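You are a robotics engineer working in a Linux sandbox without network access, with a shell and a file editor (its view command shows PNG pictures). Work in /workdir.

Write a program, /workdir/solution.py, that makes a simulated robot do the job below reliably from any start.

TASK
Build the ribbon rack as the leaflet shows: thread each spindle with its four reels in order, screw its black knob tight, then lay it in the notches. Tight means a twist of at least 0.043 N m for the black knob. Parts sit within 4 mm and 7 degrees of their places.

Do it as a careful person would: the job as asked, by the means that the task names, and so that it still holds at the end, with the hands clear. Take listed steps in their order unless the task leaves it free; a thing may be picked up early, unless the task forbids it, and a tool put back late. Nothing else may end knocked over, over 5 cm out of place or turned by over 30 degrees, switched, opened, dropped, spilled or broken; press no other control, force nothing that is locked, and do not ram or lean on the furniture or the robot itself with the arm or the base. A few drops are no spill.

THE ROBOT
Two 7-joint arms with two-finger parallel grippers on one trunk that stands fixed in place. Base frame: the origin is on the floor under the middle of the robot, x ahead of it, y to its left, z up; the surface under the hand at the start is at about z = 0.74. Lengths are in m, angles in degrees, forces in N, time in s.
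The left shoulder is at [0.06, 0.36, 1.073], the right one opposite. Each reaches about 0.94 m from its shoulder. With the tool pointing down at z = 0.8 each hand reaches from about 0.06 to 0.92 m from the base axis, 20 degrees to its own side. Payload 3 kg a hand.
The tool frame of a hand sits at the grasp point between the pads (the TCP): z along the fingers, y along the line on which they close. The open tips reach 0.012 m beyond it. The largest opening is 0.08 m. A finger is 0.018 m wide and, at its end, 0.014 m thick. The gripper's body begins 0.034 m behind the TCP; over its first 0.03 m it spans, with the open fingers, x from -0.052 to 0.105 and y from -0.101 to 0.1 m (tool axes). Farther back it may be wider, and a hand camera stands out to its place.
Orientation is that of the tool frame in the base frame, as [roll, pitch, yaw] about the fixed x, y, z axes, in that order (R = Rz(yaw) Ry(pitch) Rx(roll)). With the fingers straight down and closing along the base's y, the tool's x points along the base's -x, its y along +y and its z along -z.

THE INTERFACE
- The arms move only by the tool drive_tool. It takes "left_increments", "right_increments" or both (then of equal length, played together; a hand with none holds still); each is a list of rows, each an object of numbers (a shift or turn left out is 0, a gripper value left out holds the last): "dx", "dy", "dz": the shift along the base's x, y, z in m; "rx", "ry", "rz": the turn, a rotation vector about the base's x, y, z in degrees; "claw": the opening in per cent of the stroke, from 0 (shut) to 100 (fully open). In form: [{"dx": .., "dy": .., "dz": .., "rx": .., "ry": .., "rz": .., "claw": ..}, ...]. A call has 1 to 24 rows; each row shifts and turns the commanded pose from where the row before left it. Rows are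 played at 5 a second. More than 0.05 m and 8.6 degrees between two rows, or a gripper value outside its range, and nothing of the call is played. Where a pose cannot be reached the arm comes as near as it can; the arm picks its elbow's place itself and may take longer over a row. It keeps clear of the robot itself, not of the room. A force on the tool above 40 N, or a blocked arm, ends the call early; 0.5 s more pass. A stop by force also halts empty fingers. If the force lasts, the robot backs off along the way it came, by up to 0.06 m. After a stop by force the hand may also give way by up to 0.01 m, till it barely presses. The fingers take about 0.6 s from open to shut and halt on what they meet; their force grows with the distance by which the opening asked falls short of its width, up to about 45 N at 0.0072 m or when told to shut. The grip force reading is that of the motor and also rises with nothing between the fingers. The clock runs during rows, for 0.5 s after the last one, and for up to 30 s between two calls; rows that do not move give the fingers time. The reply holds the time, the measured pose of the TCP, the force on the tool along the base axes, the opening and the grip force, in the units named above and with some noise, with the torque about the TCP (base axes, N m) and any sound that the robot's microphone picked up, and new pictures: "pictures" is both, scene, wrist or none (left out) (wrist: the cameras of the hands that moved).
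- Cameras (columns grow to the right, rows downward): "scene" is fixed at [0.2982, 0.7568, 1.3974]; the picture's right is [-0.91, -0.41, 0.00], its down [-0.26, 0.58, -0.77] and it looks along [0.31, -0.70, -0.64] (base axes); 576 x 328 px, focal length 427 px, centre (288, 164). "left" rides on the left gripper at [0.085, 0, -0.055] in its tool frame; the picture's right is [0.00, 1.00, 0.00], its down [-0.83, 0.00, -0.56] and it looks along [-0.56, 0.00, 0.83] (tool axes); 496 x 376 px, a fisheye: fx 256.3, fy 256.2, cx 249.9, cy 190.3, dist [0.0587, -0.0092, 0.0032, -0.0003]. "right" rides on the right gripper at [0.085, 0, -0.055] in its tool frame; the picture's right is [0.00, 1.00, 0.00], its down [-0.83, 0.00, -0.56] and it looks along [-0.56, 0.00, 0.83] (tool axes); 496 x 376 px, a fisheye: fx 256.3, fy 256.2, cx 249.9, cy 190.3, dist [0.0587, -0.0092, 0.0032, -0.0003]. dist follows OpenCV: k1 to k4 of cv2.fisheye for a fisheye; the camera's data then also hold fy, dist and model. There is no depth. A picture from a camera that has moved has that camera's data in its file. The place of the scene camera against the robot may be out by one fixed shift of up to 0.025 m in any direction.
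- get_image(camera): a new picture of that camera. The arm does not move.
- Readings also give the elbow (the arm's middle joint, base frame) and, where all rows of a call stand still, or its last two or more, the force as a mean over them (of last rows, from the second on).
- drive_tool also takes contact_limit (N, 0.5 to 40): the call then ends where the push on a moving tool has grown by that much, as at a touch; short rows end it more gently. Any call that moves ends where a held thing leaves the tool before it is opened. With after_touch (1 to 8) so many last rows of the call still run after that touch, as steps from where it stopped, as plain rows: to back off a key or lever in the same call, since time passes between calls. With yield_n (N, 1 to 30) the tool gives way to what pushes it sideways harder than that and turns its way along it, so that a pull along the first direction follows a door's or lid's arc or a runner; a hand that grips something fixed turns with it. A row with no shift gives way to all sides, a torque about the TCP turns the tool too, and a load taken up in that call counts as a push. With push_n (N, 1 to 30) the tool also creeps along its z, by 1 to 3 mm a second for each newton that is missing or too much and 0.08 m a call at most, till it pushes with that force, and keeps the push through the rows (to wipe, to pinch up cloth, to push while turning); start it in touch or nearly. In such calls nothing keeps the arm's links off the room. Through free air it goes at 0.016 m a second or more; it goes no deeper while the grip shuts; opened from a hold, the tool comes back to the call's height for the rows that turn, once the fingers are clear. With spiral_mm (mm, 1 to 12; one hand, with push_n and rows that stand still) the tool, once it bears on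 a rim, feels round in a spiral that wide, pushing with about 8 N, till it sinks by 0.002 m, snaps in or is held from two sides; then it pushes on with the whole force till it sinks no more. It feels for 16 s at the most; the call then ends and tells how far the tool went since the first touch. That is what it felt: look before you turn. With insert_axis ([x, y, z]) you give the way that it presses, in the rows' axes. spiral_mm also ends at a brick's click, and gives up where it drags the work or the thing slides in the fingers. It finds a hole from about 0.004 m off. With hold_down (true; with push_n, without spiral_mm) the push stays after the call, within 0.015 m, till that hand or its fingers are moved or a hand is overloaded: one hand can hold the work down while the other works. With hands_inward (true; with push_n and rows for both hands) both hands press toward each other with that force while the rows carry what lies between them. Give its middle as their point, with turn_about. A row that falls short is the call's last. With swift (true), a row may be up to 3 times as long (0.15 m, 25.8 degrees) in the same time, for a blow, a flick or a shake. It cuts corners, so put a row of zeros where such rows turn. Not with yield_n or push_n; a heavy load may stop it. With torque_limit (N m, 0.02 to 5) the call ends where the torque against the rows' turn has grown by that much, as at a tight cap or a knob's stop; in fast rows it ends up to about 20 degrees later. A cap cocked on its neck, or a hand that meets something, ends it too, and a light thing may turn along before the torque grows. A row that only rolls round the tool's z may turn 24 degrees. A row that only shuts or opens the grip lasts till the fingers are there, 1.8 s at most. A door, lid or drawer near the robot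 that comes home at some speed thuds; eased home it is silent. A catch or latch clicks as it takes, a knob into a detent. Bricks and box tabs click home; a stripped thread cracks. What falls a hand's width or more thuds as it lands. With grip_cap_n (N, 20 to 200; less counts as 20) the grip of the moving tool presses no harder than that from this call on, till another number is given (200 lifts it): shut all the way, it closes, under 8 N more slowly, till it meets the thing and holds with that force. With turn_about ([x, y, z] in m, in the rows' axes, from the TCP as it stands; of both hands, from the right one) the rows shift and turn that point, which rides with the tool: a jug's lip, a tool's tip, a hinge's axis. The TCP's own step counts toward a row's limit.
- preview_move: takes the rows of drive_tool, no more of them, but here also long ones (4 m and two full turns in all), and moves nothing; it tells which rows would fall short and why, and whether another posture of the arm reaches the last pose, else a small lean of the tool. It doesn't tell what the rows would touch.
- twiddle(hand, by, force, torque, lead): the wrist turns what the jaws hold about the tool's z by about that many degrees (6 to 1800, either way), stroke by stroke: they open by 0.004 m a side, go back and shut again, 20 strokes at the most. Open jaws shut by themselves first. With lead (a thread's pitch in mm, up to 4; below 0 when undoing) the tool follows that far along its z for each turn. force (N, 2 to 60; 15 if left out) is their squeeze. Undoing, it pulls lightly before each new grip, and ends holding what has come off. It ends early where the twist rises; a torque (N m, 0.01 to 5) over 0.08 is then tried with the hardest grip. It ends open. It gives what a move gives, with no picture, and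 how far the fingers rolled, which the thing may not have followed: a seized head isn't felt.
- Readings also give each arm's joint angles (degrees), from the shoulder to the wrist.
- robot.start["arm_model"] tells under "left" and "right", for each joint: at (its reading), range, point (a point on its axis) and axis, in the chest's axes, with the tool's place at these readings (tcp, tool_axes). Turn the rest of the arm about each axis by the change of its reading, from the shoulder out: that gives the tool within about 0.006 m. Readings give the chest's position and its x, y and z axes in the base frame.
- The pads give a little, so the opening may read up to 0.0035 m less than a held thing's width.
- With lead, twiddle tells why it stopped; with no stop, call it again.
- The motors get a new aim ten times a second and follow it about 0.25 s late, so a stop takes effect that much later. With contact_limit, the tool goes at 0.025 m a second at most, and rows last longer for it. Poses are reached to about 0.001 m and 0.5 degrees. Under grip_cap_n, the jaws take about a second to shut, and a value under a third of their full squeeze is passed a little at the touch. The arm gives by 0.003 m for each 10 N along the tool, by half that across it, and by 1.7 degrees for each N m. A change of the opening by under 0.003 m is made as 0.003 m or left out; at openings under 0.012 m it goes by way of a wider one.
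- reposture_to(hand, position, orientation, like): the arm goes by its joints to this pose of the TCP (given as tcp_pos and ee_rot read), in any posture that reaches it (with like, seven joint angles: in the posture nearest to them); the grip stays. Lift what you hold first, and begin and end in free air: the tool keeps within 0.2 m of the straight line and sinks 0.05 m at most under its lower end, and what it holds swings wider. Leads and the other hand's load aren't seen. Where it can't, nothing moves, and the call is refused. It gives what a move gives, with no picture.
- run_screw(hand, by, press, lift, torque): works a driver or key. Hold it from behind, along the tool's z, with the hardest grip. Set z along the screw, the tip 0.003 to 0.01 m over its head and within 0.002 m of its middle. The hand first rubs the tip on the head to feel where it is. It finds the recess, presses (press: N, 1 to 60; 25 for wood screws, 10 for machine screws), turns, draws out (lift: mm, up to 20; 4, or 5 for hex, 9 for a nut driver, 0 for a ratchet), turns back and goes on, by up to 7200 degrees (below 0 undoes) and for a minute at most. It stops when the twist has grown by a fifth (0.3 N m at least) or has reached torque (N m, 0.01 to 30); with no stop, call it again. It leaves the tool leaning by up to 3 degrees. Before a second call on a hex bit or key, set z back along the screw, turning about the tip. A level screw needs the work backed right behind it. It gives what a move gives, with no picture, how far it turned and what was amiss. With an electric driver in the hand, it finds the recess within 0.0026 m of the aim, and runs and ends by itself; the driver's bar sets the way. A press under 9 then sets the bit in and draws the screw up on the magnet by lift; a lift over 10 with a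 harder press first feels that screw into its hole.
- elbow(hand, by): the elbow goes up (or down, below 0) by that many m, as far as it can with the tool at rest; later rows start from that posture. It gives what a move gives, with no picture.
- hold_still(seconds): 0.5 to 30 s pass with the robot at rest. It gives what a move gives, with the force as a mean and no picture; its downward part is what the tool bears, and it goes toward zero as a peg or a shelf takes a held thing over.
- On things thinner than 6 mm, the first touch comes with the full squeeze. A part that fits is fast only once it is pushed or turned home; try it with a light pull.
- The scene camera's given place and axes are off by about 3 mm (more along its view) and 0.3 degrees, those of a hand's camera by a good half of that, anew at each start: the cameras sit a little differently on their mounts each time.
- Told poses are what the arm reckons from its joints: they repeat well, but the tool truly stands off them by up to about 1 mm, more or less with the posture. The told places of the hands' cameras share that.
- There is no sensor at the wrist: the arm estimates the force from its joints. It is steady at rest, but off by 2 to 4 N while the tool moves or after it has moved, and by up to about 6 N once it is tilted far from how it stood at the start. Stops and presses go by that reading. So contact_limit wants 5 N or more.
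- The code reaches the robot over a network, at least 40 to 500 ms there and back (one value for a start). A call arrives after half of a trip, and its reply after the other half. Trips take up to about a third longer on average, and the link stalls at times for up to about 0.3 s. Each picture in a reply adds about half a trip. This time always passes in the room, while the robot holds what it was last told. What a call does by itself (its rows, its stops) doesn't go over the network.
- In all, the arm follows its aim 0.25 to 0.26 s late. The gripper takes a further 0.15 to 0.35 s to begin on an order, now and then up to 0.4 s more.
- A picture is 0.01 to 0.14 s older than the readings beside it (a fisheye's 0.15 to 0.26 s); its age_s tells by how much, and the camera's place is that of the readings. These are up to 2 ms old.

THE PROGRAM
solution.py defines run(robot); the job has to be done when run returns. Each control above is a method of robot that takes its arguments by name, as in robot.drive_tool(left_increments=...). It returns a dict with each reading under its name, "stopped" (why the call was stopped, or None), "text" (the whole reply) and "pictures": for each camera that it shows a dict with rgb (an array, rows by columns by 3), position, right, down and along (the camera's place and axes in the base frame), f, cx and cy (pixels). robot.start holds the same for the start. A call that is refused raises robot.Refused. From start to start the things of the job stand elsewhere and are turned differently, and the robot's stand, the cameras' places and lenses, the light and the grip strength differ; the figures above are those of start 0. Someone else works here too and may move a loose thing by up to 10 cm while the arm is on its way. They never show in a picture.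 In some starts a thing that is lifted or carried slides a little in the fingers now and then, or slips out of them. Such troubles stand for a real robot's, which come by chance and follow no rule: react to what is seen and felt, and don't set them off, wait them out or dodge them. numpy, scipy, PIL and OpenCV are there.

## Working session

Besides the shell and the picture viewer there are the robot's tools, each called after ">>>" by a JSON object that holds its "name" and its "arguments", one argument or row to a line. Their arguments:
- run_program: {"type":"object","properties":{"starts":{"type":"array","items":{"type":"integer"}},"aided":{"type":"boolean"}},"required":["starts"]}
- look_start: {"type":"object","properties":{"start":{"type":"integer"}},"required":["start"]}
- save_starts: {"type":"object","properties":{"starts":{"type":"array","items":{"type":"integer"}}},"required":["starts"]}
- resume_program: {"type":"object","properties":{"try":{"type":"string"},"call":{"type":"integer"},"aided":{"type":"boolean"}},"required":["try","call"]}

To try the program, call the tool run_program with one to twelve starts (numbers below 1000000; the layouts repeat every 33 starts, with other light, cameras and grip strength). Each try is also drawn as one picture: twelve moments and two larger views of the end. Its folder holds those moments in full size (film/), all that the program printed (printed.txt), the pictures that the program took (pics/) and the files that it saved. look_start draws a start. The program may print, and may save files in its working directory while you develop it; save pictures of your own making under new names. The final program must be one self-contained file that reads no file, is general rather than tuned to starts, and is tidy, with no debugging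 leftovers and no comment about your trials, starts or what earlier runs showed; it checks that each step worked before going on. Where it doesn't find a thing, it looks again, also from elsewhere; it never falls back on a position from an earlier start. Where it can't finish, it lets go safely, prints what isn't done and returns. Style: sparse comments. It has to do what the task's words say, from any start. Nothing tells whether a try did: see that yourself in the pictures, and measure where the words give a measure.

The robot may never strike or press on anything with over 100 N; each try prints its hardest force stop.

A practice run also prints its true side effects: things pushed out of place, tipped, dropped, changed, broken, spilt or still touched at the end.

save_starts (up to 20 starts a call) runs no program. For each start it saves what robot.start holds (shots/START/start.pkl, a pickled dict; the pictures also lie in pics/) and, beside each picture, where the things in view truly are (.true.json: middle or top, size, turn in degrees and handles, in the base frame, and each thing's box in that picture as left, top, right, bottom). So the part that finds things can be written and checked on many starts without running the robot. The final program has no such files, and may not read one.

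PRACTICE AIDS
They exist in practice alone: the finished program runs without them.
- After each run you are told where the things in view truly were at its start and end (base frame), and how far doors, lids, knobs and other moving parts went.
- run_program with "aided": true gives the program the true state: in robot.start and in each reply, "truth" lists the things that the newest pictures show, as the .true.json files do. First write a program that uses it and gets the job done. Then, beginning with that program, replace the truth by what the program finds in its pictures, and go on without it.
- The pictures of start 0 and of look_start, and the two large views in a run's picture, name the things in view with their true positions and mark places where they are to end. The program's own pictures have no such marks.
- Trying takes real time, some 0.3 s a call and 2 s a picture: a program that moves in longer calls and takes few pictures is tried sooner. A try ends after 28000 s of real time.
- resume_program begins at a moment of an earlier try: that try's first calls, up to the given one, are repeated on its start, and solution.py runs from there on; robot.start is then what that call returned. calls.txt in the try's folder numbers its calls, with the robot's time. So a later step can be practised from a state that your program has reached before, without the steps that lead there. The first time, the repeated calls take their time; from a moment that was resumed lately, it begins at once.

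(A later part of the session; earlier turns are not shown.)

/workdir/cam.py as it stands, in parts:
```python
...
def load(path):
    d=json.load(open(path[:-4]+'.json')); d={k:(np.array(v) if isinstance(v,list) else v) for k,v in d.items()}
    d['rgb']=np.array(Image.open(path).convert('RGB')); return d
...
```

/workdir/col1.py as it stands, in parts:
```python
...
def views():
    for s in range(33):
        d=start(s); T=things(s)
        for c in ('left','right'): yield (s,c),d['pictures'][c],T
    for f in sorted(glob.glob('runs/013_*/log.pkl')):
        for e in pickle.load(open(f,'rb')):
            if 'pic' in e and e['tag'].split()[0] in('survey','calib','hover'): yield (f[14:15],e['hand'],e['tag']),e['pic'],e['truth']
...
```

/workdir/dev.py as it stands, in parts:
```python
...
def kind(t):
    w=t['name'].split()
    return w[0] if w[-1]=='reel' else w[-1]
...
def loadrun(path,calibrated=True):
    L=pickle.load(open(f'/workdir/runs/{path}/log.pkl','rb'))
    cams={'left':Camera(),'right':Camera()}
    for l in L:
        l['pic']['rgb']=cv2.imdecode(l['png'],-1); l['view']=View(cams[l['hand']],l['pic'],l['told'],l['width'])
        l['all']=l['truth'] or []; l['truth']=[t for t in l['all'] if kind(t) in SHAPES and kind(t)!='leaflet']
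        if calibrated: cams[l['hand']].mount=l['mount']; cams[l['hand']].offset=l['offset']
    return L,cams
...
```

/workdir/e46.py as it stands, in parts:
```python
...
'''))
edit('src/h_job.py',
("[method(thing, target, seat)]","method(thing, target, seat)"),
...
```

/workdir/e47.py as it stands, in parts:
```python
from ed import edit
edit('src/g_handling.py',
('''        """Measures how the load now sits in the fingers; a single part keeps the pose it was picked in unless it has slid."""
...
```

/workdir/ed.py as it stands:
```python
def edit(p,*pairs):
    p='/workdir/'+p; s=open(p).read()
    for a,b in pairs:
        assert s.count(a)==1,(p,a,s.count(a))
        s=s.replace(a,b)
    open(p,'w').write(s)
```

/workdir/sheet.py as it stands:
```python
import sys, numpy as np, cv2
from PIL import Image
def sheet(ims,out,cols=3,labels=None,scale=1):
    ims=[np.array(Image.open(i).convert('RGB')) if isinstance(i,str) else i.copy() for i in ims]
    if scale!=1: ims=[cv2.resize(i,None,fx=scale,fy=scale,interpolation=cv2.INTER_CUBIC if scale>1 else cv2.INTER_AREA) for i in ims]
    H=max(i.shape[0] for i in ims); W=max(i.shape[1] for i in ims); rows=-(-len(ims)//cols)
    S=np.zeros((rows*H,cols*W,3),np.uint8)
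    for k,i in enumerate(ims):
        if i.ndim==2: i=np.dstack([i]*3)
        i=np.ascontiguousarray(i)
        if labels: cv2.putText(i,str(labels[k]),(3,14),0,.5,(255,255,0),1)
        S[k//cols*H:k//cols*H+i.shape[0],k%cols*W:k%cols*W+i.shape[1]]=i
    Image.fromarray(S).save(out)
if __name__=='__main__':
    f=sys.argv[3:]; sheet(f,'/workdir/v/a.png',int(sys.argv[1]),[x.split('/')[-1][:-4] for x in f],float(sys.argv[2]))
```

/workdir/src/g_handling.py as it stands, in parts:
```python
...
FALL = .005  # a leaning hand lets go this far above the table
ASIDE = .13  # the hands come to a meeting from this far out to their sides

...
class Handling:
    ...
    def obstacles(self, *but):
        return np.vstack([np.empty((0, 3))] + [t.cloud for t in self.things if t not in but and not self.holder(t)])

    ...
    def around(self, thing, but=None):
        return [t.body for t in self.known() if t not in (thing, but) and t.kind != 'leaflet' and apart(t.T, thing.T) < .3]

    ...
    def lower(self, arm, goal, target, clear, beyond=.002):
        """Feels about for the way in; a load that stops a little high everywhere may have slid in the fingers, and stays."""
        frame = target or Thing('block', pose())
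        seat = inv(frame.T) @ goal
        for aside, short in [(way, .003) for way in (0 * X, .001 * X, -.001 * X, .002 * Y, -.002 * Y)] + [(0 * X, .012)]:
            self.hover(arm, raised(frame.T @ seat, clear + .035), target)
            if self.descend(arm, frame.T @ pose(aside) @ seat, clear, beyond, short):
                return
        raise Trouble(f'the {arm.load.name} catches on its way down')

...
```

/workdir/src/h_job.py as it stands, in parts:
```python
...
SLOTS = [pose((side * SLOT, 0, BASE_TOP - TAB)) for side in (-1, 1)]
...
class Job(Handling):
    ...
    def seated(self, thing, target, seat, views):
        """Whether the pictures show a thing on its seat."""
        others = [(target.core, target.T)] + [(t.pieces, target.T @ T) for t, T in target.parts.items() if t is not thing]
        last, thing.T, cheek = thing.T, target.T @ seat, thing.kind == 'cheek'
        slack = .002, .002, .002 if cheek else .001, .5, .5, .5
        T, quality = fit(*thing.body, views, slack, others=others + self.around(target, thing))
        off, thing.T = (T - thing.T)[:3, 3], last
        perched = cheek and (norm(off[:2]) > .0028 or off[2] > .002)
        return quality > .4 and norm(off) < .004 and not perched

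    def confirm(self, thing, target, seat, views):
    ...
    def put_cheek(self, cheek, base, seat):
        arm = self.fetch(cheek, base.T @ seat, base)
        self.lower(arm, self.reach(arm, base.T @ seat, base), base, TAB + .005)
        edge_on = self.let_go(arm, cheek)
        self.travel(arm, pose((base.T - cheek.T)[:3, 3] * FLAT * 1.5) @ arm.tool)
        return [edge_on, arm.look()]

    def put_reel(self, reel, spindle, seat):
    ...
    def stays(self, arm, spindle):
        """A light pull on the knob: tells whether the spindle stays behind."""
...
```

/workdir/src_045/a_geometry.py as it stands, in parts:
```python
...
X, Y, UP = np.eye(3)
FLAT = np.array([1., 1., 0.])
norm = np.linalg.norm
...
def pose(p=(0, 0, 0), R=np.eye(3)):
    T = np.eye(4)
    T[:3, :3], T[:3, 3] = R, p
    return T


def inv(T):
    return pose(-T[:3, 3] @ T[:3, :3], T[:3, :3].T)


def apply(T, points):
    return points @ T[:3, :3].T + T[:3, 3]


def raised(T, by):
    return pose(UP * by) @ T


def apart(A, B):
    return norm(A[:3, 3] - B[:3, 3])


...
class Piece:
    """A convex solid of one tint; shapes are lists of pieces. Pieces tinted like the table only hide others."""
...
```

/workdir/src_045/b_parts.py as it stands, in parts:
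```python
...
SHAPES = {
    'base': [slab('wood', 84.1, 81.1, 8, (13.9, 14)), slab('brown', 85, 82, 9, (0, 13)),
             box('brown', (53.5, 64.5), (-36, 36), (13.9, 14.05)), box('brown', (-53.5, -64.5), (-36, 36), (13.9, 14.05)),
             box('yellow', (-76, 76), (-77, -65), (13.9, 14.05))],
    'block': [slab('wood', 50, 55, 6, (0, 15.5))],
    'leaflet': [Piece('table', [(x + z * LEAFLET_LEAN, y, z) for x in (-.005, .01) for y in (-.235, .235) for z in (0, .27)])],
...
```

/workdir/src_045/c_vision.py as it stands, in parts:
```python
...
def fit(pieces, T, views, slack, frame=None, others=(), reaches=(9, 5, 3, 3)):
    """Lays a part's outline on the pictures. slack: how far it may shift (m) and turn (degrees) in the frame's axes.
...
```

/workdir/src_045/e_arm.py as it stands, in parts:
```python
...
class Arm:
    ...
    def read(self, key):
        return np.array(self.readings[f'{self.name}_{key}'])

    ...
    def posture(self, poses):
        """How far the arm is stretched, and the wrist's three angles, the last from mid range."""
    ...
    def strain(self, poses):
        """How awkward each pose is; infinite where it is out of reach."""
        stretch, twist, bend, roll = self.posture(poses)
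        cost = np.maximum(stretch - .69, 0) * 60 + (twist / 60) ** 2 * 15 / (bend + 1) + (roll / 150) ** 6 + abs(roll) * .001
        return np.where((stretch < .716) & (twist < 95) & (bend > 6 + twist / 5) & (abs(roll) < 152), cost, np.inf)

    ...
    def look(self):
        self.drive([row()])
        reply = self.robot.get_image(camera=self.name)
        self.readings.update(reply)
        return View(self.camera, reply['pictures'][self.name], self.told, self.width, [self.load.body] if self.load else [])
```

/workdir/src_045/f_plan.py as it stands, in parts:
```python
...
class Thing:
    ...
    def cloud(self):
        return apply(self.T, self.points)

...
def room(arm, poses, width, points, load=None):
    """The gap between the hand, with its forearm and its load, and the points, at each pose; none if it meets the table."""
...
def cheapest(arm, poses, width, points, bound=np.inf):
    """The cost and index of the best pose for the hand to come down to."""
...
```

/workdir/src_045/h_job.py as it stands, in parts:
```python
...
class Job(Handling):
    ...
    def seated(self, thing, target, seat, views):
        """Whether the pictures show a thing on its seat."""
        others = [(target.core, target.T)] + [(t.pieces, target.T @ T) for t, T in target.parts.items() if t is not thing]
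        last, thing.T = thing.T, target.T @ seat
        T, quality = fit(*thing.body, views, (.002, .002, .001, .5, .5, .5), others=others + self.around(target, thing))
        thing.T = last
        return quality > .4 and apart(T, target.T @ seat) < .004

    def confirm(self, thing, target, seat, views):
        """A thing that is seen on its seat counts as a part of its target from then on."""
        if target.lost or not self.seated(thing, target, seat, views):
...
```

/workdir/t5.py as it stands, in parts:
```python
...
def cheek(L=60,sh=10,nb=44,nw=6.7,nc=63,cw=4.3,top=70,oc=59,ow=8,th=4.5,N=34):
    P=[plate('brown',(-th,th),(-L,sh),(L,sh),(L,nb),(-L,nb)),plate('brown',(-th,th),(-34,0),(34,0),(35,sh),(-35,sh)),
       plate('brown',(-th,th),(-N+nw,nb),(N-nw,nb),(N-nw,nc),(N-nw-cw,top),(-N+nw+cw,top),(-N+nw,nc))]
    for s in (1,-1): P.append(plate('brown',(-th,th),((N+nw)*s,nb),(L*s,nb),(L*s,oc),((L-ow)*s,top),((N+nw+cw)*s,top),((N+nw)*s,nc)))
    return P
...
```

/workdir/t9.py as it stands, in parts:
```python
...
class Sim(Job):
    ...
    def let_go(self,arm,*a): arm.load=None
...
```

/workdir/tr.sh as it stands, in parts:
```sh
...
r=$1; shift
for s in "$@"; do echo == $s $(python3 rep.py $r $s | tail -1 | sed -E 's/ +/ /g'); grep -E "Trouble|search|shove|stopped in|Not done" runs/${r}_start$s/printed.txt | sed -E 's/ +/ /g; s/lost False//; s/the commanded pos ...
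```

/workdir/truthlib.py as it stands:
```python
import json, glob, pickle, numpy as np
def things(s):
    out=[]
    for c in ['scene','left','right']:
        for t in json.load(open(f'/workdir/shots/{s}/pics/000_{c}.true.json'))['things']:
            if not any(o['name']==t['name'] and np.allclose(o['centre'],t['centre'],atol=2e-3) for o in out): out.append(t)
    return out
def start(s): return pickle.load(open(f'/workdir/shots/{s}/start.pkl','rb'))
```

>>> {"name": "run_program", "arguments": {
  "starts": [94,91,92,63,19],
  "aided": true
}}

```text
start 94: the program ran to its end; ended at 323 s after 204 calls; force stops 0; side effects: none; picture: runs/049_start94/film.png
truly, at the start (base frame, m): rack base middle [0.631, 0.044, 0.747], turned 169.0 degrees; notched cheek middle [0.665, 0.256, 0.783], turned -112.0 degrees; notched cheek middle [0.645, 0.206, 0.783], turned -112.0 degrees; wooden spindle middle [0.482, 0.072, 0.807], turned -168.0 degrees; red ribbon reel middle [0.544, -0.231, 0.752], turned -117.0 degrees; orange ribbon reel middle [0.647, -0.345, 0.752], turned 93.0 degrees; yellow ribbon reel middle [0.82, 0.004, 0.752], turned -15.0 degrees; green ribbon reel middle [0.791, -0.256, 0.752], turned -3.0 degrees; wooden spindle middle [0.798, 0.254, 0.807], turned -62.0 degrees; teal ribbon reel middle [0.611, -0.1, 0.752], turned -177.0 degrees; blue ribbon reel middle [0.819, -0.096, 0.752], turned 131.0 degrees; purple ribbon reel middle [0.808, -0.181, 0.752], turned 4.0 degrees; pink ribbon reel middle [0.698, -0.13, 0.752], turned -27.0 degrees; black knob middle [0.502, 0.216, 0.755], turned 62.0 degrees; black knob middle [0.794, 0.082, 0.755], turned 165.0 degrees; cheek block middle [0.655, 0.231, 0.748], turned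 -112.0 degrees
truly, at the end (base frame, m): rack base middle [0.63, 0.044, 0.747], turned 169.0 degrees; notched cheek middle [0.573, 0.055, 0.781], turned 169.0 degrees; notched cheek middle [0.688, 0.033, 0.781], turned 169.0 degrees; wooden spindle middle [0.482, 0.072, 0.807], turned -168.0 degrees; red ribbon reel middle [0.544, -0.231, 0.752], turned -117.0 degrees; orange ribbon reel middle [0.647, -0.345, 0.752], turned 93.0 degrees; yellow ribbon reel middle [0.82, 0.004, 0.752], turned -15.0 degrees; green ribbon reel middle [0.791, -0.256, 0.752], turned -3.0 degrees; wooden spindle middle [0.798, 0.254, 0.807], turned -62.0 degrees; teal ribbon reel middle [0.611, -0.1, 0.752], turned -177.0 degrees; blue ribbon reel middle [0.819, -0.096, 0.752], turned 131.0 degrees; purple ribbon reel middle [0.808, -0.181, 0.752], turned 4.0 degrees; pink ribbon reel middle [0.698, -0.13, 0.752], turned -27.0 degrees; black knob middle [0.502, 0.216, 0.755], turned 62.0 degrees; black knob middle [0.794, 0.082, 0.755], turned 165.0 degrees

start 91: the program ran to its end; ended at 1139 s after 570 calls; force stops 0; side effects: none; picture: runs/049_start91/film.png
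truly, at the start (base frame, m): rack base middle [0.686, 0.166, 0.747], turned -86.0 degrees; notched cheek middle [0.759, 0.36, 0.783], turned -90.0 degrees; notched cheek middle [0.758, 0.306, 0.783], turned -90.0 degrees; wooden spindle middle [0.518, 0.365, 0.807], turned 98.0 degrees; red ribbon reel middle [0.541, -0.168, 0.752], turned -90.0 degrees; orange ribbon reel middle [0.748, 0.005, 0.752], turned 49.0 degrees; yellow ribbon reel middle [0.511, -0.011, 0.752], turned 4.0 degrees; green ribbon reel middle [0.535, 0.193, 0.752], turned 72.0 degrees; wooden spindle middle [0.656, 0.323, 0.807], turned -48.0 degrees; teal ribbon reel middle [0.642, -0.172, 0.752], turned -59.0 degrees; blue ribbon reel middle [0.621, -0.013, 0.752], turned 49.0 degrees; purple ribbon reel middle [0.737, -0.129, 0.752], turned 60.0 degrees; pink ribbon reel middle [0.824, 0.203, 0.752], turned 97.0 degrees; black knob middle [0.742, 0.424, 0.755], turned 49.0 degrees; black knob middle [0.855, 0.371, 0.755], turned -91.0 degrees; cheek block middle [0.759, 0.333, 0.748], turned -90.0 degrees
truly, at the end (base frame, m): rack base middle [0.686, 0.166, 0.747], turned -86.0 degrees; notched cheek middle [0.69, 0.108, 0.781], turned -86.0 degrees; notched cheek middle [0.682, 0.225, 0.781], turned -86.0 degrees; wooden spindle middle [0.518, 0.365, 0.807], turned 98.0 degrees; red ribbon reel middle [0.541, -0.168, 0.752], turned -90.0 degrees; orange ribbon reel middle [0.8, -0.28, 0.752], turned -81.0 degrees; yellow ribbon reel middle [0.511, -0.011, 0.752], turned 4.0 degrees; green ribbon reel middle [0.535, 0.193, 0.752], turned 72.0 degrees; wooden spindle middle [0.656, 0.323, 0.807], turned -48.0 degrees; teal ribbon reel middle [0.642, -0.172, 0.752], turned -59.0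 degrees; blue ribbon reel middle [0.721, -0.23, 0.752], turned 64.0 degrees; purple ribbon reel middle [0.737, -0.129, 0.752], turned 60.0 degrees; pink ribbon reel middle [0.824, 0.203, 0.752], turned 97.0 degrees; black knob middle [0.742, 0.424, 0.755], turned 49.0 degrees; black knob middle [0.855, 0.371, 0.755], turned -91.0 degrees

start 92: the program ran to its end; ended at 312 s after 204 calls; force stops 0; side effects: none; picture: runs/049_start92/film.png
truly, at the start (base frame, m): rack base middle [0.662, 0.095, 0.747], turned 169.0 degrees; notched cheek middle [0.764, 0.334, 0.783], turned -93.0 degrees; notched cheek middle [0.761, 0.28, 0.783], turned -93.0 degrees; wooden spindle middle [0.834, 0.079, 0.807], turned 34.0 degrees; red ribbon reel middle [0.821, -0.06, 0.752], turned 61.0 degrees; orange ribbon reel middle [0.554, -0.243, 0.752], turned -92.0 degrees; yellow ribbon reel middle [0.658, -0.244, 0.752], turned -88.0 degrees; green ribbon reel middle [0.813, 0.157, 0.752], turned -154.0 degrees; wooden spindle middle [0.72, 0.452, 0.807], turned -180.0 degrees; teal ribbon reel middle [0.671, -0.06, 0.752], turned -74.0 degrees; blue ribbon reel middle [0.574, -0.098, 0.752], turned 82.0 degrees; purple ribbon reel middle [0.695, -0.15, 0.752], turned -149.0 degrees; pink ribbon reel middle [0.514, 0.082, 0.752], turned 42.0 degrees; black knob middle [0.663, 0.253, 0.755], turned 127.0 degrees; black knob middle [0.507, 0.211, 0.755], turned -18.0 degrees; cheek block middle [0.763, 0.307, 0.748], turned -93.0 degrees
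truly, at the end (base frame, m): rack base middle [0.662, 0.095, 0.747], turned 169.0 degrees; notched cheek middle [0.604, 0.107, 0.781], turned 169.0 degrees; notched cheek middle [0.72, 0.083, 0.781], turned 169.0 degrees; wooden spindle middle [0.834, 0.079, 0.807], turned 34.0 degrees; red ribbon reel middle [0.821, -0.06, 0.752], turned 61.0 degrees; orange ribbon reel middle [0.554, -0.243, 0.752], turned -92.0 degrees; yellow ribbon reel middle [0.658, -0.244, 0.752], turned -88.0 degrees; green ribbon reel middle [0.813, 0.157, 0.752], turned -154.0 degrees; wooden spindle middle [0.72, 0.452, 0.807], turned -180.0 degrees; teal ribbon reel middle [0.671, -0.06, 0.752], turned -74.0 degrees; blue ribbon reel middle [0.574, -0.098, 0.752], turned 82.0 degrees; purple ribbon reel middle [0.695, -0.15, 0.752], turned -149.0 degrees; pink ribbon reel middle [0.514, 0.082, 0.752], turned 42.0 degrees; black knob middle [0.663, 0.253, 0.755], turned 127.0 degrees; black knob middle [0.507, 0.211, 0.755], turned -18.0 degrees

start 63: the program ran to its end; ended at 529 s after 293 calls; force stops 0; side effects: none; picture: runs/049_start63/film.png
truly, at the start (base frame, m): rack base middle [0.584, 0.088, 0.747], turned 3.0 degrees; notched cheek middle [0.76, 0.215, 0.783], turned -81.0 degrees; notched cheek middle [0.768, 0.162, 0.783], turned -81.0 degrees; wooden spindle middle [0.781, 0.368, 0.807], turned 78.0 degrees; red ribbon reel middle [0.592, -0.113, 0.752], turned -147.0 degrees; orange ribbon reel middle [0.639, -0.307, 0.752], turned 113.0 degrees; yellow ribbon reel middle [0.718, -0.03, 0.752], turned -180.0 degrees; green ribbon reel middle [0.783, -0.256, 0.752], turned 107.0 degrees; wooden spindle middle [0.819, 0.079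, 0.807], turned -100.0 degrees; teal ribbon reel middle [0.7, -0.227, 0.752], turned 178.0 degrees; blue ribbon reel middle [0.582, -0.208, 0.752], turned 37.0 degrees; purple ribbon reel middle [0.74, 0.083, 0.752], turned -93.0 degrees; pink ribbon reel middle [0.822, -0.054, 0.752], turned 133.0 degrees; black knob middle [0.573, 0.38, 0.755], turned 113.0 degrees; black knob middle [0.587, 0.232, 0.755], turned -168.0 degrees; cheek block middle [0.764, 0.188, 0.748], turned -81.0 degrees
truly, at the end (base frame, m): rack base middle [0.584, 0.088, 0.747], turned 3.0 degrees; notched cheek middle [0.525, 0.085, 0.781], turned -177.0 degrees; notched cheek middle [0.643, 0.09, 0.781], turned -177.0 degrees; wooden spindle middle [0.781, 0.368, 0.807], turned 78.0 degrees; red ribbon reel middle [0.592, -0.113, 0.752], turned -147.0 degrees; orange ribbon reel middle [0.639, -0.307, 0.752], turned 113.0 degrees; yellow ribbon reel middle [0.729, -0.035, 0.752], turned -168.0 degrees; green ribbon reel middle [0.783, -0.256, 0.752], turned 107.0 degrees; wooden spindle middle [0.819, 0.079, 0.807], turned -100.0 degrees; teal ribbon reel middle [0.7, -0.227, 0.752], turned 178.0 degrees; blue ribbon reel middle [0.582, -0.208, 0.752], turned 37.0 degrees; purple ribbon reel middle [0.74, 0.083, 0.752], turned -93.0 degrees; pink ribbon reel middle [0.822, -0.054, 0.752], turned 133.0 degrees; black knob middle [0.573, 0.38, 0.755], turned 113.0 degrees; black knob middle [0.587, 0.232, 0.755], turned -168.0 degrees

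start 19: the program ran to its end; ended at 591 s after 345 calls; force stops 0; side effects: none; picture: runs/049_start19/film.png
truly, at the start (base frame, m): rack base middle [0.773, 0.073, 0.747], turned 11.0 degrees; notched cheek middle [0.729, 0.357, 0.783], turned -95.0 degrees; notched cheek middle [0.724, 0.303, 0.783], turned -95.0 degrees; wooden spindle middle [0.573, 0.005, 0.807], turned -41.0 degrees; red ribbon reel middle [0.681, -0.08, 0.752], turned 138.0 degrees; orange ribbon reel middle [0.832, -0.279, 0.752], turned -178.0 degrees; yellow ribbon reel middle [0.865, -0.072, 0.752], turned 87.0 degrees; green ribbon reel middle [0.589, 0.128, 0.752], turned 12.0 degrees; wooden spindle middle [0.682, 0.215, 0.807], turned 178.0 degrees; teal ribbon reel middle [0.612, -0.277, 0.752], turned 4.0 degrees; blue ribbon reel middle [0.584, -0.075, 0.752], turned -65.0 degrees; purple ribbon reel middle [0.724, -0.229, 0.752], turned -14.0 degrees; pink ribbon reel middle [0.863, -0.165, 0.752], turned 96.0 degrees; black knob middle [0.58, 0.067, 0.755], turned 92.0 degrees; black knob middle [0.558, 0.23, 0.755], turned 132.0 degrees; cheek block middle [0.727, 0.33, 0.748], turned -95.0 degrees
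truly, at the end (base frame, m): rack base middle [0.773, 0.073, 0.747], turned 11.0 degrees; notched cheek middle [0.831, 0.085, 0.781], turned -169.0 degrees; notched cheek middle [0.715, 0.062, 0.781], turned -169.0 degrees; wooden spindle middle [0.573, 0.005, 0.807], turned -41.0 degrees; red ribbon reel middle [0.681, -0.08, 0.752], turned 138.0 degrees; orange ribbon reel middle [0.832, -0.279, 0.752], turned -178.0 degrees; yellow ribbon reel middle [0.65, -0.168, 0.752], turned -3.0 degrees; green ribbon reel middle [0.589, 0.128, 0.752], turned 12.0 degrees; wooden spindle middle [0.682, 0.215, 0.807], turned 178.0 degrees; teal ribbon reel middle [0.612, -0.277, 0.752], turned 4.0 degrees; blue ribbon reel middle [0.584, -0.075, 0.752], turned -65.0 degrees; purple ribbon reel middle [0.724, -0.229, 0.752], turned -14.0 degrees; pink ribbon reel middle [0.863, -0.165, 0.752], turned 96.0 degrees; black knob middle [0.58, 0.067, 0.755], turned 92.0 degrees; black knob middle [0.558, 0.23, 0.755], turned 132.0 degrees
```

```bash
cd /workdir && for s in 94 91 92 63 19; do echo == $s; grep -E "TEST|seated|off |Trouble|search| lower |Not done|built" runs/049_start$s/printed.txt | sed -E 's/ +/ /g; s/^\[[0-9]+\] #[0-9]+ t[0-9]+//; s/ F \[.*\] err/ err/' | cut -c1-110 | head -26; done
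```

```text
== 94
TEST bad seat [-0. -0.0035 -0. ] dz 0.007898216257125279
 seated cheek True q 0.83
 off [-0.8 -0.9 -1.8] 2 [([0.688, 0.033, 0.781], 0.07)]
TEST bad seat [-0. -0.0035 -0. ] dz 0.008214479144869835
 seated cheek True q 0.59
 off [-0.1 -0.4 0.7] 2 [([0.573, 0.057, 0.786], 0.081)]
 seated cheek True q 0.89
 off [ 0.1 -0.6 -1.6] 3 [([0.688, 0.033, 0.781], 0.07)]
 seated cheek False q 0.59
 off [1. 0.4 2.2] 3 [([0.573, 0.057, 0.786], 0.081)]
Trouble: the rack does not look right.
 seated cheek True q 0.90
 off [ 0.5 -0.4 -2. ] 14 [([0.688, 0.033, 0.781], 0.07)]
 seated cheek False q 0.61
 off [0.6 0.7 2.9] 14 [([0.573, 0.057, 0.786], 0.081)]
 seated cheek False q 0.61
 off [0.6 0.7 2.9] 14 [([0.573, 0.057, 0.786], 0.081)]
 search cheek lost False [0.5737 0.0596 0.7496] tilt 5 err [ 0.1 -0.6 -1.5]
 lower cheek at [0.5725 0.0568 0.7486] dz 2.6 err [-0.5 1.8 -2.4]
 seated cheek True q 0.71
 off [-0. 0.1 -1.3] 2 [([0.573, 0.055, 0.781], 0.07)]
 seated cheek True q 0.88
 off [ 0.2 -0.5 -1.2] 3 [([0.688, 0.033, 0.781], 0.07)]
 seated cheek True q 0.78
 off [ 0.7 -0.1 -1.3] 3 [([0.573, 0.055, 0.781], 0.07)]
The rack is built.
== 91
TEST bad seat [-0.004 -0. -0. ] dz 0.0082021051492569
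 seated cheek False q 0.20
 off [-1.4 0.3 -0.9] 2 [([0.693, 0.068, 0.754], 0.029)]
Trouble: the cheek is not in its place.
 seated cheek False q 0.15
 off [-0. 0.6 0.6] 14 [([0.693, 0.068, 0.754], 0.029)]
 search cheek lost False [0.6911 0.1018 0.7638] tilt 106 err [ 0.1 0.3 -0.1]
Trouble: the cheek had to be pushed.
 seated cheek False q 0.21
 off [-0.7 -0.1 -0. ] 14 []
 search cheek lost False [0.6543 0.0784 0.7445] tilt 90 err [0.1 0.5 0.5]
 lower blue at [ 0.7205 -0.2299 0.7395] dz -0.5 err [-0.4 0.1 -0.5]
 lower orange at [ 0.8 -0.2794 0.7394] dz -0.6 err [ 0. 0.7 -0.6]
Trouble: the cheek had to be pushed.
 seated cheek False q 0.17
 off [-0.3 0.5 -0.6] 14 []
 search cheek lost False [0.6994 0.0669 0.7445] tilt 90 err [0.3 0. 0.5]
Trouble: the cheek had to be pushed.
 seated cheek False q 0.12
 off [0.6 1.1 0.6] 14 []
 search cheek lost False [0.6677 0.0512 0.7445] tilt 90 err [-0.2 0.1 0.5]
 lower cheek at [0.6903 0.1085 0.7467] dz 0.7 err [0.2 0.5 0.7]
 seated cheek True q 0.95
 off [ 1.6 0.8 -1.8] 2 [([0.69, 0.108, 0.781], 0.07)]
TEST bad seat [-0. -0.0035 -0. ] dz 0.006535850317438641
 seated cheek False q 0.66
== 92
TEST bad seat [0. 0.004 0. ] dz 0.007897077506570649
 seated cheek True q 0.73
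 off [ 0.3 -0.3 -1. ] 2 [([0.604, 0.107, 0.781], 0.07)]
TEST bad seat [-0. -0.0035 -0. ] dz 0.0018522867906393126
 seated cheek False q 0.60
 off [0.5 2. 3.3] 2 [([0.721, 0.088, 0.786], 0.081)]
Trouble: the cheek is not in its place.
 seated cheek True q 0.80
 off [ 0.6 0.4 -1.2] 14 [([0.604, 0.107, 0.781], 0.07)]
 seated cheek False q 0.77
 off [0.8 3.7 4.9] 14 [([0.721, 0.088, 0.786], 0.081)]
 lower cheek at [0.7201 0.0848 0.7473] dz 1.3 err [ 0.1 1.8 -3.7]
 seated cheek True q 0.89
 off [-0.4 0.5 -1.1] 2 [([0.72, 0.083, 0.781], 0.07)]
 seated cheek True q 0.83
 off [ 0.9 0.1 -1.2] 3 [([0.604, 0.107, 0.781], 0.07)]
 seated cheek True q 0.92
 off [ 0. -0.3 -1. ] 3 [([0.72, 0.083, 0.781], 0.07)]
The rack is built.
== 63
TEST bad seat [-0. -0.0035 -0. ] dz 0.007605201690290553
 seated cheek True q 0.73
 off [-0.2 -0.9 -0.4] 2 [([0.525, 0.085, 0.781], 0.07)]
TEST bad seat [0.002 0. 0. ] dz 0.008000679104975927
 seated cheek False q 0.14
 off [ 0. -0.8 0.1] 2 [([0.611, 0.089, 0.758], 0.009)]
Trouble: the cheek is not in its place.
 seated cheek True q 0.76
 off [ 0. 0.2 -0.9] 14 [([0.525, 0.085, 0.781], 0.071)]
 seated cheek False q 0.11
 off [-7.9 0.1 0.4] 14 [([0.611, 0.089, 0.758], 0.009)]
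 search cheek lost False [0.6463 0.0914 0.7579] tilt 89 err [0.4 0.6 0.3]
Trouble: the cheek had to be pushed.
 seated cheek True q 0.74
 off [-0.1 0.4 -0.7] 14 [([0.525, 0.085, 0.781], 0.07)]
 seated cheek False q 0.22
 off [ 0.5 0.7 -2.3] 14 []
 search cheek lost False [ 0.7033 -0.0395 0.7445] tilt 90 err [-0.2 0.4 0.5]
 lower cheek at [0.6433 0.0906 0.7455] dz -0.5 err [ 0.5 -0.5 -0.5]
 seated cheek True q 0.90
 off [-0.4 0.3 -1.2] 2 [([0.643, 0.09, 0.781], 0.07)]
 seated cheek True q 0.83
 off [ 0. -0.2 -0.1] 3 [([0.525, 0.085, 0.781], 0.07)]
 seated cheek True q 0.92
 off [ 0.3 -0.3 -0.4] 3 [([0.643, 0.09, 0.781], 0.07)]
The rack is built.
== 19
TEST bad seat [0. 0.004 0. ] dz 0.007850894139312836
 seated cheek True q 0.71
 off [-0.2 -0.3 -1.5] 2 [([0.715, 0.062, 0.781], 0.07)]
TEST bad seat [0.002 0. 0. ] dz 0.00821305262694405
 seated cheek False q 0.13
 off [ 0.5 -0.6 0.4] 2 [([0.801, 0.078, 0.758], 0.009)]
Trouble: the cheek is not in its place.
 seated cheek True q 0.84
 off [ 0.7 0.5 -1.2] 14 [([0.715, 0.062, 0.781], 0.071)]
 seated cheek False q 0.03
 off [-1.4 -0.5 -0.4] 14 [([0.801, 0.078, 0.758], 0.009)]
 search cheek lost False [0.8359 0.0839 0.7573] tilt 88 err [ 0.5 -0.4 0.2]
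Trouble: the cheek had to be pushed.
 seated cheek True q 0.80
 off [ 0.7 0.4 -1.2] 14 [([0.715, 0.062, 0.781], 0.071)]
 seated cheek False q 0.14
 off [-0.2 0.1 -0.3] 14 []
 search cheek lost False [ 0.8179 -0.0126 0.7552] tilt 91 err [ 0.4 -0.6 -0.3]
 lower yellow at [ 0.6503 -0.1698 0.74 ] dz -0.0 err [ 0.3 -0.8 -0. ]
 lower cheek at [ 0.5705 -0.1905 0.74 ] dz -0.0 err [ 0.5 -0.5 -1. ]
 lower cheek at [0.8322 0.0836 0.7453] dz -0.7 err [ 1.3 -1.4 -0.7]
 seated cheek True q 0.79
 off [ 0. -0.9 -1.5] 2 [([0.831, 0.085, 0.781], 0.07)]
 seated cheek True q 0.74
 off [ 0.6 0.1 -1.3] 3 [([0.715, 0.062, 0.781], 0.07)]
 seated cheek True q 0.88
```

```bash
cd /workdir && cat > t43.py <<'E'
from dev import *
runs=[d[5:-8] for d in sorted(glob.glob('runs/0[234]*/log.pkl')) if d[5:8] in ('031','035','036','045','048','049')][int(sys.argv[1])::2]
out=[]; C=Thing('cheek',pose())
def test(tag,r,B,i,LL,oth):
    G=B@SLOTS[i]; tr=[x for l in LL[::-1] for x in l['truth'] if kind(x)=='cheek' and norm(np.array(x['centre'][:2])-G[:2,3])<.012]
    if not tr: return
    res=[]
    for sl in ((.002,.002,.002,.5,.5,.5),(.001,.002,.002,2,.5,.5),(.001,.003,.003,3,.5,.5)):
        T,q=fit(C.core,G,[l['view'] for l in LL],sl,G,oth); off=(apply(T,C.points)-apply(G,C.points))*1e3
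        res.append([off[:,2].max(),norm(off.mean(0)[:2]),norm(off,axis=1).max(),q])
    out.append((tag,r,tr[0]['foot_top_z'][1],np.array(res)))
for r in runs:
    try: L,_=loadrun(r)
    except Exception as e: continue
    base=lambda l:[t for t in l['things'] if t[0]=='base'][0]
    K=[n for n,l in enumerate(L) if 'put_cheek/let_go' in l['tag']]
    slot=lambda l,B:int(norm(l['told'][:2,3]-(B@SLOTS[1])[:2,3])<norm(l['told'][:2,3]-(B@SLOTS[0])[:2,3]))
    if r[:3]>='048':
        for n in K: B=base(L[n])[1]; test('two',r,B,slot(L[n],B),L[n:n+2],[(SHAPES['base'],B)])
    elif len(K)==2:
        B=base(L[K[1]])[1]; test('two',r,B,slot(L[K[0]],B),[L[k] for k in K],[(SHAPES['base'],B)])
    for tag,count in (('inspect',3),('survey',14)):
        I=[l for l in L if l['tag'].endswith(tag) and any(t[0]=='base' and t[2] for t in l['things'])][-count:]
        if len(I)<count or I[-1]['time']-I[0]['time']>130: continue
        b=base(I[-1]); ex=[Piece(a,p) for a,p in b[2]]
        B,qb=fit(SHAPES['base']+ex,b[1],[l['view'] for l in I],(.006,.006,0,0,0,4))
        for i in (0,1): test(tag,r,B,i,I,[(SHAPES['base']+[p for p in ex if p.tint!='brown'],B),(SHAPES['cheek'],B@SLOTS[1-i])])
pickle.dump(out,open(f'/tmp/s{sys.argv[1]}.pkl','wb'))
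E
(python3 t43.py 0 & python3 t43.py 1; wait)
python3 - <<'E'
import pickle,numpy as np
np.set_printoptions(precision=2,suppress=True,linewidth=200)
O=sum((pickle.load(open(f'/tmp/s{i}.pkl','rb')) for i in (0,1)),[])
for tag in ('two','inspect','survey'):
    E=np.array([o[3] for o in O if o[0]==tag and abs(o[2]-.816)<.0015]); print(tag,len(E))
    for j in range(3): print('  ',j,*(f'{n} {np.percentile(E[:,j,k],[0,50,95,100])}' for k,n in enumerate(('rise','side','max','q'))))
for o in O:
    if abs(o[2]-.816)>=.0015: print(o[:3],*o[3])
E
```

```text
two 56
   0 rise [-2.04 -0.84 -0.24  0.06] side [0.05 0.49 1.3  1.82] max [0.34 1.22 2.24 2.57] q [0.65 0.86 0.94 0.95]
   1 rise [-2.01 -0.74 -0.13  0.11] side [0.05 0.46 1.25 1.81] max [0.38 1.32 2.28 2.6 ] q [0.65 0.85 0.94 0.95]
   2 rise [-2.02 -0.74 -0.16  0.12] side [0.05 0.46 1.27 1.83] max [0.39 1.34 2.31 2.6 ] q [0.65 0.85 0.94 0.95]
inspect 83
   0 rise [-1.99 -0.9  -0.28  0.06] side [0.09 0.52 0.9  1.44] max [0.49 1.2  2.06 2.22] q [0.48 0.74 0.92 0.92]
   1 rise [-1.88 -0.77 -0.07  0.19] side [0.12 0.47 0.8  1.26] max [0.51 1.23 1.93 2.17] q [0.49 0.74 0.92 0.92]
   2 rise [-1.95 -0.85 -0.06  0.26] side [0.07 0.51 0.84 1.37] max [0.5  1.28 2.12 2.31] q [0.48 0.74 0.92 0.92]
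survey 61
   0 rise [-2.1  -1.03 -0.37  0.12] side [0.04 0.51 1.04 4.01] max [0.59 1.45 2.28 5.16] q [0.51 0.77 0.91 0.94]
   1 rise [-2.06 -0.85 -0.21  0.34] side [0.04 0.48 1.03 3.95] max [0.54 1.55 2.4  5.27] q [0.49 0.77 0.91 0.93]
   2 rise [-2.1  -0.88 -0.22  0.38] side [0.05 0.5  1.04 3.96] max [0.56 1.61 2.43 5.29] q [0.49 0.77 0.91 0.93]
('inspect', '045_start94', 0.827) [2.22 2.73 3.56 0.46] [7.95 2.94 9.38 0.67] [ 9.61  3.05 11.19  0.71]
('survey', '045_start94', 0.827) [2.67 1.78 3.5  0.44] [ 9.26  1.81 10.12  0.64] [10.17  1.87 11.13  0.65]
('two', '049_start91', 0.827) [4.12 1.28 4.34 0.66] [9.66 0.64 9.86 0.91] [ 9.91  0.57 10.14  0.91]
('survey', '049_start91', 0.827) [5.87 0.95 6.02 0.69] [9.53 0.58 9.74 0.87] [ 9.79  0.53 10.03  0.87]
('two', '049_start94', 0.827) [0.81 0.52 0.99 0.59] [8.04 0.85 8.26 0.77] [8.9  0.79 9.09 0.78]
('survey', '049_start94', 0.827) [3.9  0.36 3.96 0.61] [8.57 0.44 9.03 0.74] [8.95 0.46 9.45 0.74]
('two', '035_start61', 0.827) [3.07 0.93 3.21 0.63] [8.4  1.19 8.69 0.84] [8.94 1.11 9.21 0.84]
('two', '049_start92', 0.827) [3.35 2.03 3.93 0.6 ] [ 9.35  3.21 10.92  0.81] [ 9.91  3.37 11.59  0.84]
('survey', '049_start92', 0.827) [5.94 3.02 6.94 0.77] [ 9.43  3.52 11.14  0.9 ] [ 9.96  3.61 11.75  0.91]
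```

```bash
cd /workdir && python3 - <<'E'
import pickle,numpy as np
O=sum((pickle.load(open(f'/tmp/s{i}.pkl','rb')) for i in (0,1)),[])
for o in O:
    if abs(o[2]-.816)<.0015 and o[3][1,1]>1.6: print(o[:3],o[3][1].round(2))
E
cat > e48.py <<'E'
from ed import edit
edit('src/h_job.py',
('''        """Whether the pictures show a thing on its seat."""
''','''        """Whether the pictures show a thing on its seat; a cheek can perch aslant on the end of its slot."""
'''),
('''        last, thing.T, cheek = thing.T, target.T @ seat, thing.kind == 'cheek'
        slack = .002, .002, .002 if cheek else .001, .5, .5, .5
        T, quality = fit(*thing.body, views, slack, others=others + self.around(target, thing))
        off, thing.T = (T - thing.T)[:3, 3], last
        perched = cheek and (norm(off[:2]) > .0028 or off[2] > .002)
        return quality > .4 and norm(off) < .004 and not perched
''','''        last, thing.T = thing.T, target.T @ seat
        slack = (.001, .002, .002, 2, .5, .5) if thing.kind == 'cheek' else (.002, .002, .001, .5, .5, .5)
        T, quality = fit(*thing.body, views, slack, target.T @ pose(seat[:3, 3]), others + self.around(target, thing))
        rise = (apply(T, thing.points) - thing.cloud)[:, 2].max()
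        thing.T = last
        return quality > .4 and apart(T, target.T @ seat) < .0045 and rise < .004
'''))
edit('src/g_handling.py',
('''        """Feels about for the way in; a load that stops a little high everywhere may have slid in the fingers, and stays."""
''','''        """Feels about for the way in; a load that stops a little high everywhere has slid in the fingers, and stays."""
'''),
('''        for aside, short in [(way, .003) for way in (0 * X, .001 * X, -.001 * X, .002 * Y, -.002 * Y)] + [(0 * X, .012)]:
''','''        for aside, short in [(aside, .003) for aside in FEELERS] + [(FEELERS[0], .012)]:
'''),
('''ASIDE = .13''','''FEELERS = np.array([0 * X, X, -X, 2 * Y, -2 * Y, 1.8 * X, -1.8 * X]) / 1000  # where a load is tried, from its seat
ASIDE = .13'''))
E
PYTHONPATH=. python3 e48.py; python3 build.py hooks.py; (bash t9s.sh 2 >/dev/null 2>&1; grep -c . /tmp/a0.txt /tmp/a1.txt; grep '!!\|Trouble\|Error' /tmp/a0.txt /tmp/a1.txt | head)
```

```text
('survey', '036_start70', 0.817) [0.34 3.95 5.27 0.58]
('two', '049_start91', 0.816) [-1.74  1.81  2.6   0.95]
/tmp/a0.txt:16
/tmp/a1.txt:16
/tmp/a0.txt:AttributeError: 'R' object has no attribute 'drive_tool'
/tmp/a0.txt:AttributeError: 'R' object has no attribute 'Refused'
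/tmp/a1.txt:AttributeError: 'R' object has no attribute 'drive_tool'
/tmp/a1.txt:AttributeError: 'R' object has no attribute 'Refused'
```

```bash
cd /workdir && cat t9s.sh; cat t9.py; tail -16 /tmp/a0.txt
```

```text
(timeout 570 python3 t9.py $1 0 > /tmp/a0.txt 2>&1 &  timeout 570 python3 t9.py $1 1 > /tmp/a1.txt 2>&1; wait); cat /tmp/a0.txt /tmp/a1.txt | sort -n | python3 -c "
import sys,re
for l in sys.stdin:
    w=l.split(); print(*w[:2],[w[i+1] for i in range(len(w)-1) if w[i]=='pass' and w[i+1][0]=='@'], [x for x in w if '!' in x or 'Trouble' in x], len([x for x in w if x[0]=='>']),end=' | ')"
from dev import *
from truthlib import things, start
class R: pass
class Sim(Job):
    def take_stock(self): pass
    def tag(self,arm,thing,T,grip,but):
        y,l=yaw_and_lean(T[:3,:3]); gap=room(arm,T[None],grip.opening,self.obstacles(thing,but))[0]
        return arm.name[0].upper()+(f'/{norm(l):.0f}°' if norm(l)>1 else '')+(f'({gap*1e3:.0f})' if gap<.01 else '')+(f'[{grip.cost:.1f}]' if grip.cost>.01 else '')
    def pick(self,arm,thing,grip):
        self.log.append(thing.kind[:4]+self.tag(arm,thing,thing.T@grip.T,grip,None)); arm.load,arm.grasp,arm.grip=thing,inv(grip.T),grip
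    def hand_over(self,giver,tool,grip):
        t0=time.time(); m=self.meeting_place(giver,tool,grip); c=apply(m@giver.grasp,giver.load.points); gap=cKDTree(self.obstacles()*FLAT).query(c*FLAT)[0].min(); g0=cKDTree(self.obstacles()*FLAT).query(apply(tool@giver.grasp,giver.load.points)*FLAT)[0].min()
        self.log.append('M(%.2f,%.2f,%.2f|%.0f<%.0f|%.1fs)'%(*(m@giver.grasp@grip.T)[:3,3],gap*100,g0*100,time.time()-t0))
        t=self.other(giver); t.load,t.grasp,t.grip=giver.load,inv(grip.T),grip; giver.load=None; self.log.append('pass')
    def lower(self,arm,goal,target,*a):
        arm.load.T=goal; g=self.tag(arm,arm.load,goal@inv(arm.grasp),arm.grip,target)
        if not target: self.log.append('>%.2f,%.2f'%tuple(goal[:2,3]))
        if len(g)>1 : self.log.append('@'+g)
        if not np.isfinite(arm.strain(goal@inv(arm.grasp))): self.log.append('!!STRAIN')
    def hover(self,*a): pass
    def descend(self,*a): return True
    def stays(self,*a): return False
    def let_go(self,arm,*a): arm.load=None
    def release(self,*a): pass
    def expect(self,*a): pass
    def see(self,*a): return True
    def stroke(self,*a): pass
    def tighten(self,sp): pass
    def inspect(self): pass
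    def draw_back(self): raise KeyError('recover')
    def seated(self,*a): return True
Arm.look=lambda s:None
def make(s,rng):
    r=R(); r.start=start(s); J=Sim(r); J.log=[]
    TT=[t for t in things(s) if kind(t) in SHAPES and kind(t) not in('leaflet','block')]
    J.things=[Thing(kind(t),tpose(t)) for t in TT]
    if len(J.things)!=15: print(s,'only',len(J.things)); return None
    ck=J.all('cheek'); J.things.append(Thing('block',pose((ck[0].T[:3,3]+ck[1].T[:3,3])*FLAT/2+UP*TABLE,ck[0].T[:3,:3])))
    for _ in range(999):
        lf=Thing('leaflet',pose((.895+rng.uniform(-.015,.03),rng.uniform(-.07,.17),TABLE),rot(UP*rng.uniform(-13,13))))
        if cKDTree(lf.cloud*FLAT).query(J.obstacles()*FLAT)[0].min()>.012: break
    J.things.append(lf); return J
if __name__=='__main__':
    rng=np.random.default_rng(int(sys.argv[1]))
    for s in range(int(sys.argv[2]),33,2):
        J=make(s,rng); t0=time.time()
        if not J: continue
        try: J.build()
        except KeyError as e: J.log.append('!!'+str(e))
        print(s,'%.0fs'%(time.time()-t0),' '.join(J.log),flush=True)
AttributeError: 'R' object has no attribute 'drive_tool'

During handling of the above exception, another exception occurred:

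Traceback (most recent call last):
  File "/workdir/t9.py", line 48, in <module>
    try: J.build()
         ~~~~~~~^^
  File "<string>", line 1293, in build
  File "<string>", line 1412, in put_cheek
  File "<string>", line 873, in travel
  File "<string>", line 887, in park
  File "<string>", line 881, in travel
  File "<string>", line 605, in move
  File "<string>", line 576, in drive
AttributeError: 'R' object has no attribute 'Refused'
```

```bash
cd /workdir && python3 - <<'E'
s=open('t9.py').read()
s=s.replace("    def let_go(self,arm,*a): arm.load=None\n","""    def let_go(self,arm,thing,*a):
        arm.load=None; back=thing.T@inv(arm.grasp)@pose(-UP*.02); T=raised(back,max(thing.cloud[:,2].max()+.045-back[2,3],.02))
        if thing.kind=='cheek': arm.readings[arm.name+'_tcp_pos']=T[:3,3]; arm.readings[arm.name+'_ee_rot']=Rotation.from_matrix(T[:3,:3]).as_euler('xyz',degrees=True)
    def travel(self,arm,goal,*a):
        gap=room(arm,goal[None],.03,self.obstacles())[0]; self.log.append('V(%.3f,%.0f)'%(arm.posture(goal)[0],gap*1e3))
        if not np.isfinite(arm.strain(goal)) or gap<.008: self.log.append('!!VIEW')
""")
open('t9.py','w').write(s)
E
bash t9s.sh 2 | cut -c1-1500; echo; cat /tmp/a0.txt /tmp/a1.txt | sort -n | awk '{printf "%s",$1; for(i=2;i<=NF;i++) if($i ~ /^V/) printf " %s",$i; printf " | "}'
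```

```text
0 6s ['@L[0.5]', '@L[0.5]'] [] 2 | 1 6s ['@R[0.5]', '@R[0.5]'] [] 2 | 2 5s ['@R[0.5]', '@R[0.5]'] [] 1 | 3 8s ['@L[0.5]', '@L[0.5]'] [] 3 | 4 8s ['@L[0.5]', '@L[0.5]'] [] 2 | 5 6s ['@R[0.5]', '@R[0.5]'] [] 2 | 6 5s ['@L[0.5]', '@L[0.5]'] [] 1 | 7 6s ['@L[0.5]', '@L[0.5]'] [] 2 | 8 5s ['@L[0.5]', '@L[0.5]'] [] 2 | 9 9s ['@L[0.5]', '@L[0.5]'] [] 1 | 10 11s ['@L[0.5]', '@L[0.5]'] [] 2 | 11 6s ['@L[0.5]', '@L[0.5]'] [] 2 | 12 10s ['@L[0.5]', '@L[0.5]'] [] 2 | 13 9s ['@R[0.5]', '@R[0.5]'] [] 2 | 14 8s ['@L[0.5]', '@L[0.5]'] [] 2 | 15 8s ['@L/15°[1.2]', '@L[0.5]'] [] 2 | 16 7s ['@L[0.5]', '@L[0.5]'] [] 2 | 17 10s ['@L[0.5]', '@L[0.5]'] [] 1 | 18 6s ['@L[0.5]', '@L[0.5]'] [] 2 | 19 7s ['@L[0.5]', '@L[0.5]'] [] 1 | 20 7s ['@L[0.5]', '@L[0.5]'] [] 2 | 21 6s ['@L[0.5]', '@L[0.5]'] [] 2 | 22 17s ['@L[0.5]', '@L[0.5]'] [] 3 | 23 12s ['@R/20°[0.5]', '@R[0.5]'] ['!!VIEW'] 3 | 24 5s ['@R[0.5]', '@R[0.5]'] [] 2 | 25 8s ['@L[0.5]', '@L[0.5]'] [] 2 | 26 9s ['@L[0.5]', '@R[0.5]'] [] 2 | 27 7s ['@L[0.5]', '@L[0.5]'] [] 2 | 28 6s ['@R[0.5]', '@R[0.5]'] [] 2 | 29 5s ['@R[0.5]', '@R[0.5]'] [] 2 | 30 11s ['@L[0.5]', '@L[0.5]'] [] 2 | 31 8s ['@L[0.5]', '@L[0.5]'] [] 2 | 32 5s ['@L[0.5]', '@L[0.5]'] [] 2 | 

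0 V(0.514,64) V(0.459,33) | 1 V(0.500,64) V(0.450,33) | 2 V(0.518,41) V(0.566,33) | 3 V(0.435,63) V(0.505,33) | 4 V(0.564,63) V(0.537,33) | 5 V(0.564,63) V(0.616,33) | 6 V(0.650,63) V(0.619,33) | 7 V(0.533,63) V(0.538,33) | 8 V(0.601,63) V(0.577,33) | 9 V(0.627,63) V(0.609,33) | 10 V(0.561,63) V(0.540,33) | 11 V(0.609,63) V(0.587,33) | 12 V(0.598,63) V(0.580,33) | 13 V(0.573,63) V(0.555,33) | 14 V(0.545,63) V(0.521,33) | 15 V(0.601,63) V(0.580,33) | 16 V(0.567,49) V(0.618,33) | 17 V(0.612,63) V(0.583,33) | 18 V(0.698,50) V(0.702,33) | 19 V(0.714,63) V(0.629,33) | 20 V(0.548,24) V(0.611,33) | 21 V(0.598,63) V(0.577,33) | 22 V(0.650,63) V(0.619,33) | 23 V(0.750,63) V(0.684,33) | 24 V(0.577,39) V(0.637,33) | 25 V(0.557,33) V(0.625,33) | 26 V(0.599,47) V(0.555,33) | 27 V(0.579,64) V(0.526,33) | 28 V(0.537,31) V(0.580,33) | 29 V(0.556,63) V(0.594,33) | 30 V(0.528,64) V(0.469,33) | 31 V(0.668,63) V(0.642,33) | 32 V(0.570,64) V(0.603,33) | 
```

```bash
cd /workdir && cat > e49.py <<'E'
from ed import edit
edit('src/h_job.py',
('''        edge_on = self.let_go(arm, cheek)
        self.travel(arm, pose((base.T - cheek.T)[:3, 3] * FLAT * 1.5) @ arm.tool)
        return [edge_on, arm.look()]
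''','''        views = [self.let_go(arm, cheek)]
        sides = np.array([pose(base.T[:3, 0] * by) @ arm.tool for by in (-.085, .085)])
        k = cheapest(arm, sides, arm.width, self.obstacles())[1]
        if k is not None:
            self.travel(arm, sides[k])
            views.append(arm.look())
        return views
'''))
E
PYTHONPATH=. python3 e49.py; bash t9s.sh 2 | grep -o '!![A-Za-z]*'; cat /tmp/a0.txt /tmp/a1.txt | sort -n | awk '{printf "%s",$1; for(i=2;i<=NF;i++) if($i ~ /^V/) printf " %s",$i; printf " | "}'; python3 build.py hooks.py; cp -r src src_050
```

```text
0 V(0.357,60) V(0.463,33) | 1 V(0.357,60) V(0.452,34) | 2 V(0.520,44) V(0.472,32) | 3 V(0.438,60) V(0.343,60) | 4 V(0.499,52) V(0.539,33) | 5 V(0.567,60) V(0.466,60) | 6 V(0.572,61) V(0.621,33) | 7 V(0.563,53) V(0.537,34) | 8 V(0.545,32) V(0.579,33) | 9 V(0.586,36) V(0.610,33) | 10 V(0.515,43) V(0.541,33) | 11 V(0.557,32) V(0.588,33) | 12 V(0.559,41) V(0.581,33) | 13 V(0.534,54) V(0.556,34) | 14 V(0.489,54) V(0.522,33) | 15 V(0.553,32) V(0.581,33) | 16 V(0.690,61) V(0.615,33) | 17 V(0.539,37) V(0.585,33) | 18 V(0.607,32) V(0.653,32) | 19 V(0.711,60) V(0.632,33) | 20 V(0.549,26) V(0.583,32) | 21 V(0.550,47) V(0.578,33) | 22 V(0.572,37) V(0.621,33) | 23 V(0.619,37) V(0.684,33) | 24 V(0.581,39) V(0.491,60) | 25 V(0.559,36) V(0.580,32) | 26 V(0.431,60) V(0.558,33) | 27 V(0.426,32) V(0.529,33) | 28 V(0.540,34) V(0.412,30) | 29 V(0.559,60) V(0.591,33) | 30 V(0.384,60) V(0.472,33) | 31 V(0.605,32) V(0.644,33) | 32 V(0.571,61) V(0.601,34) | 
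```

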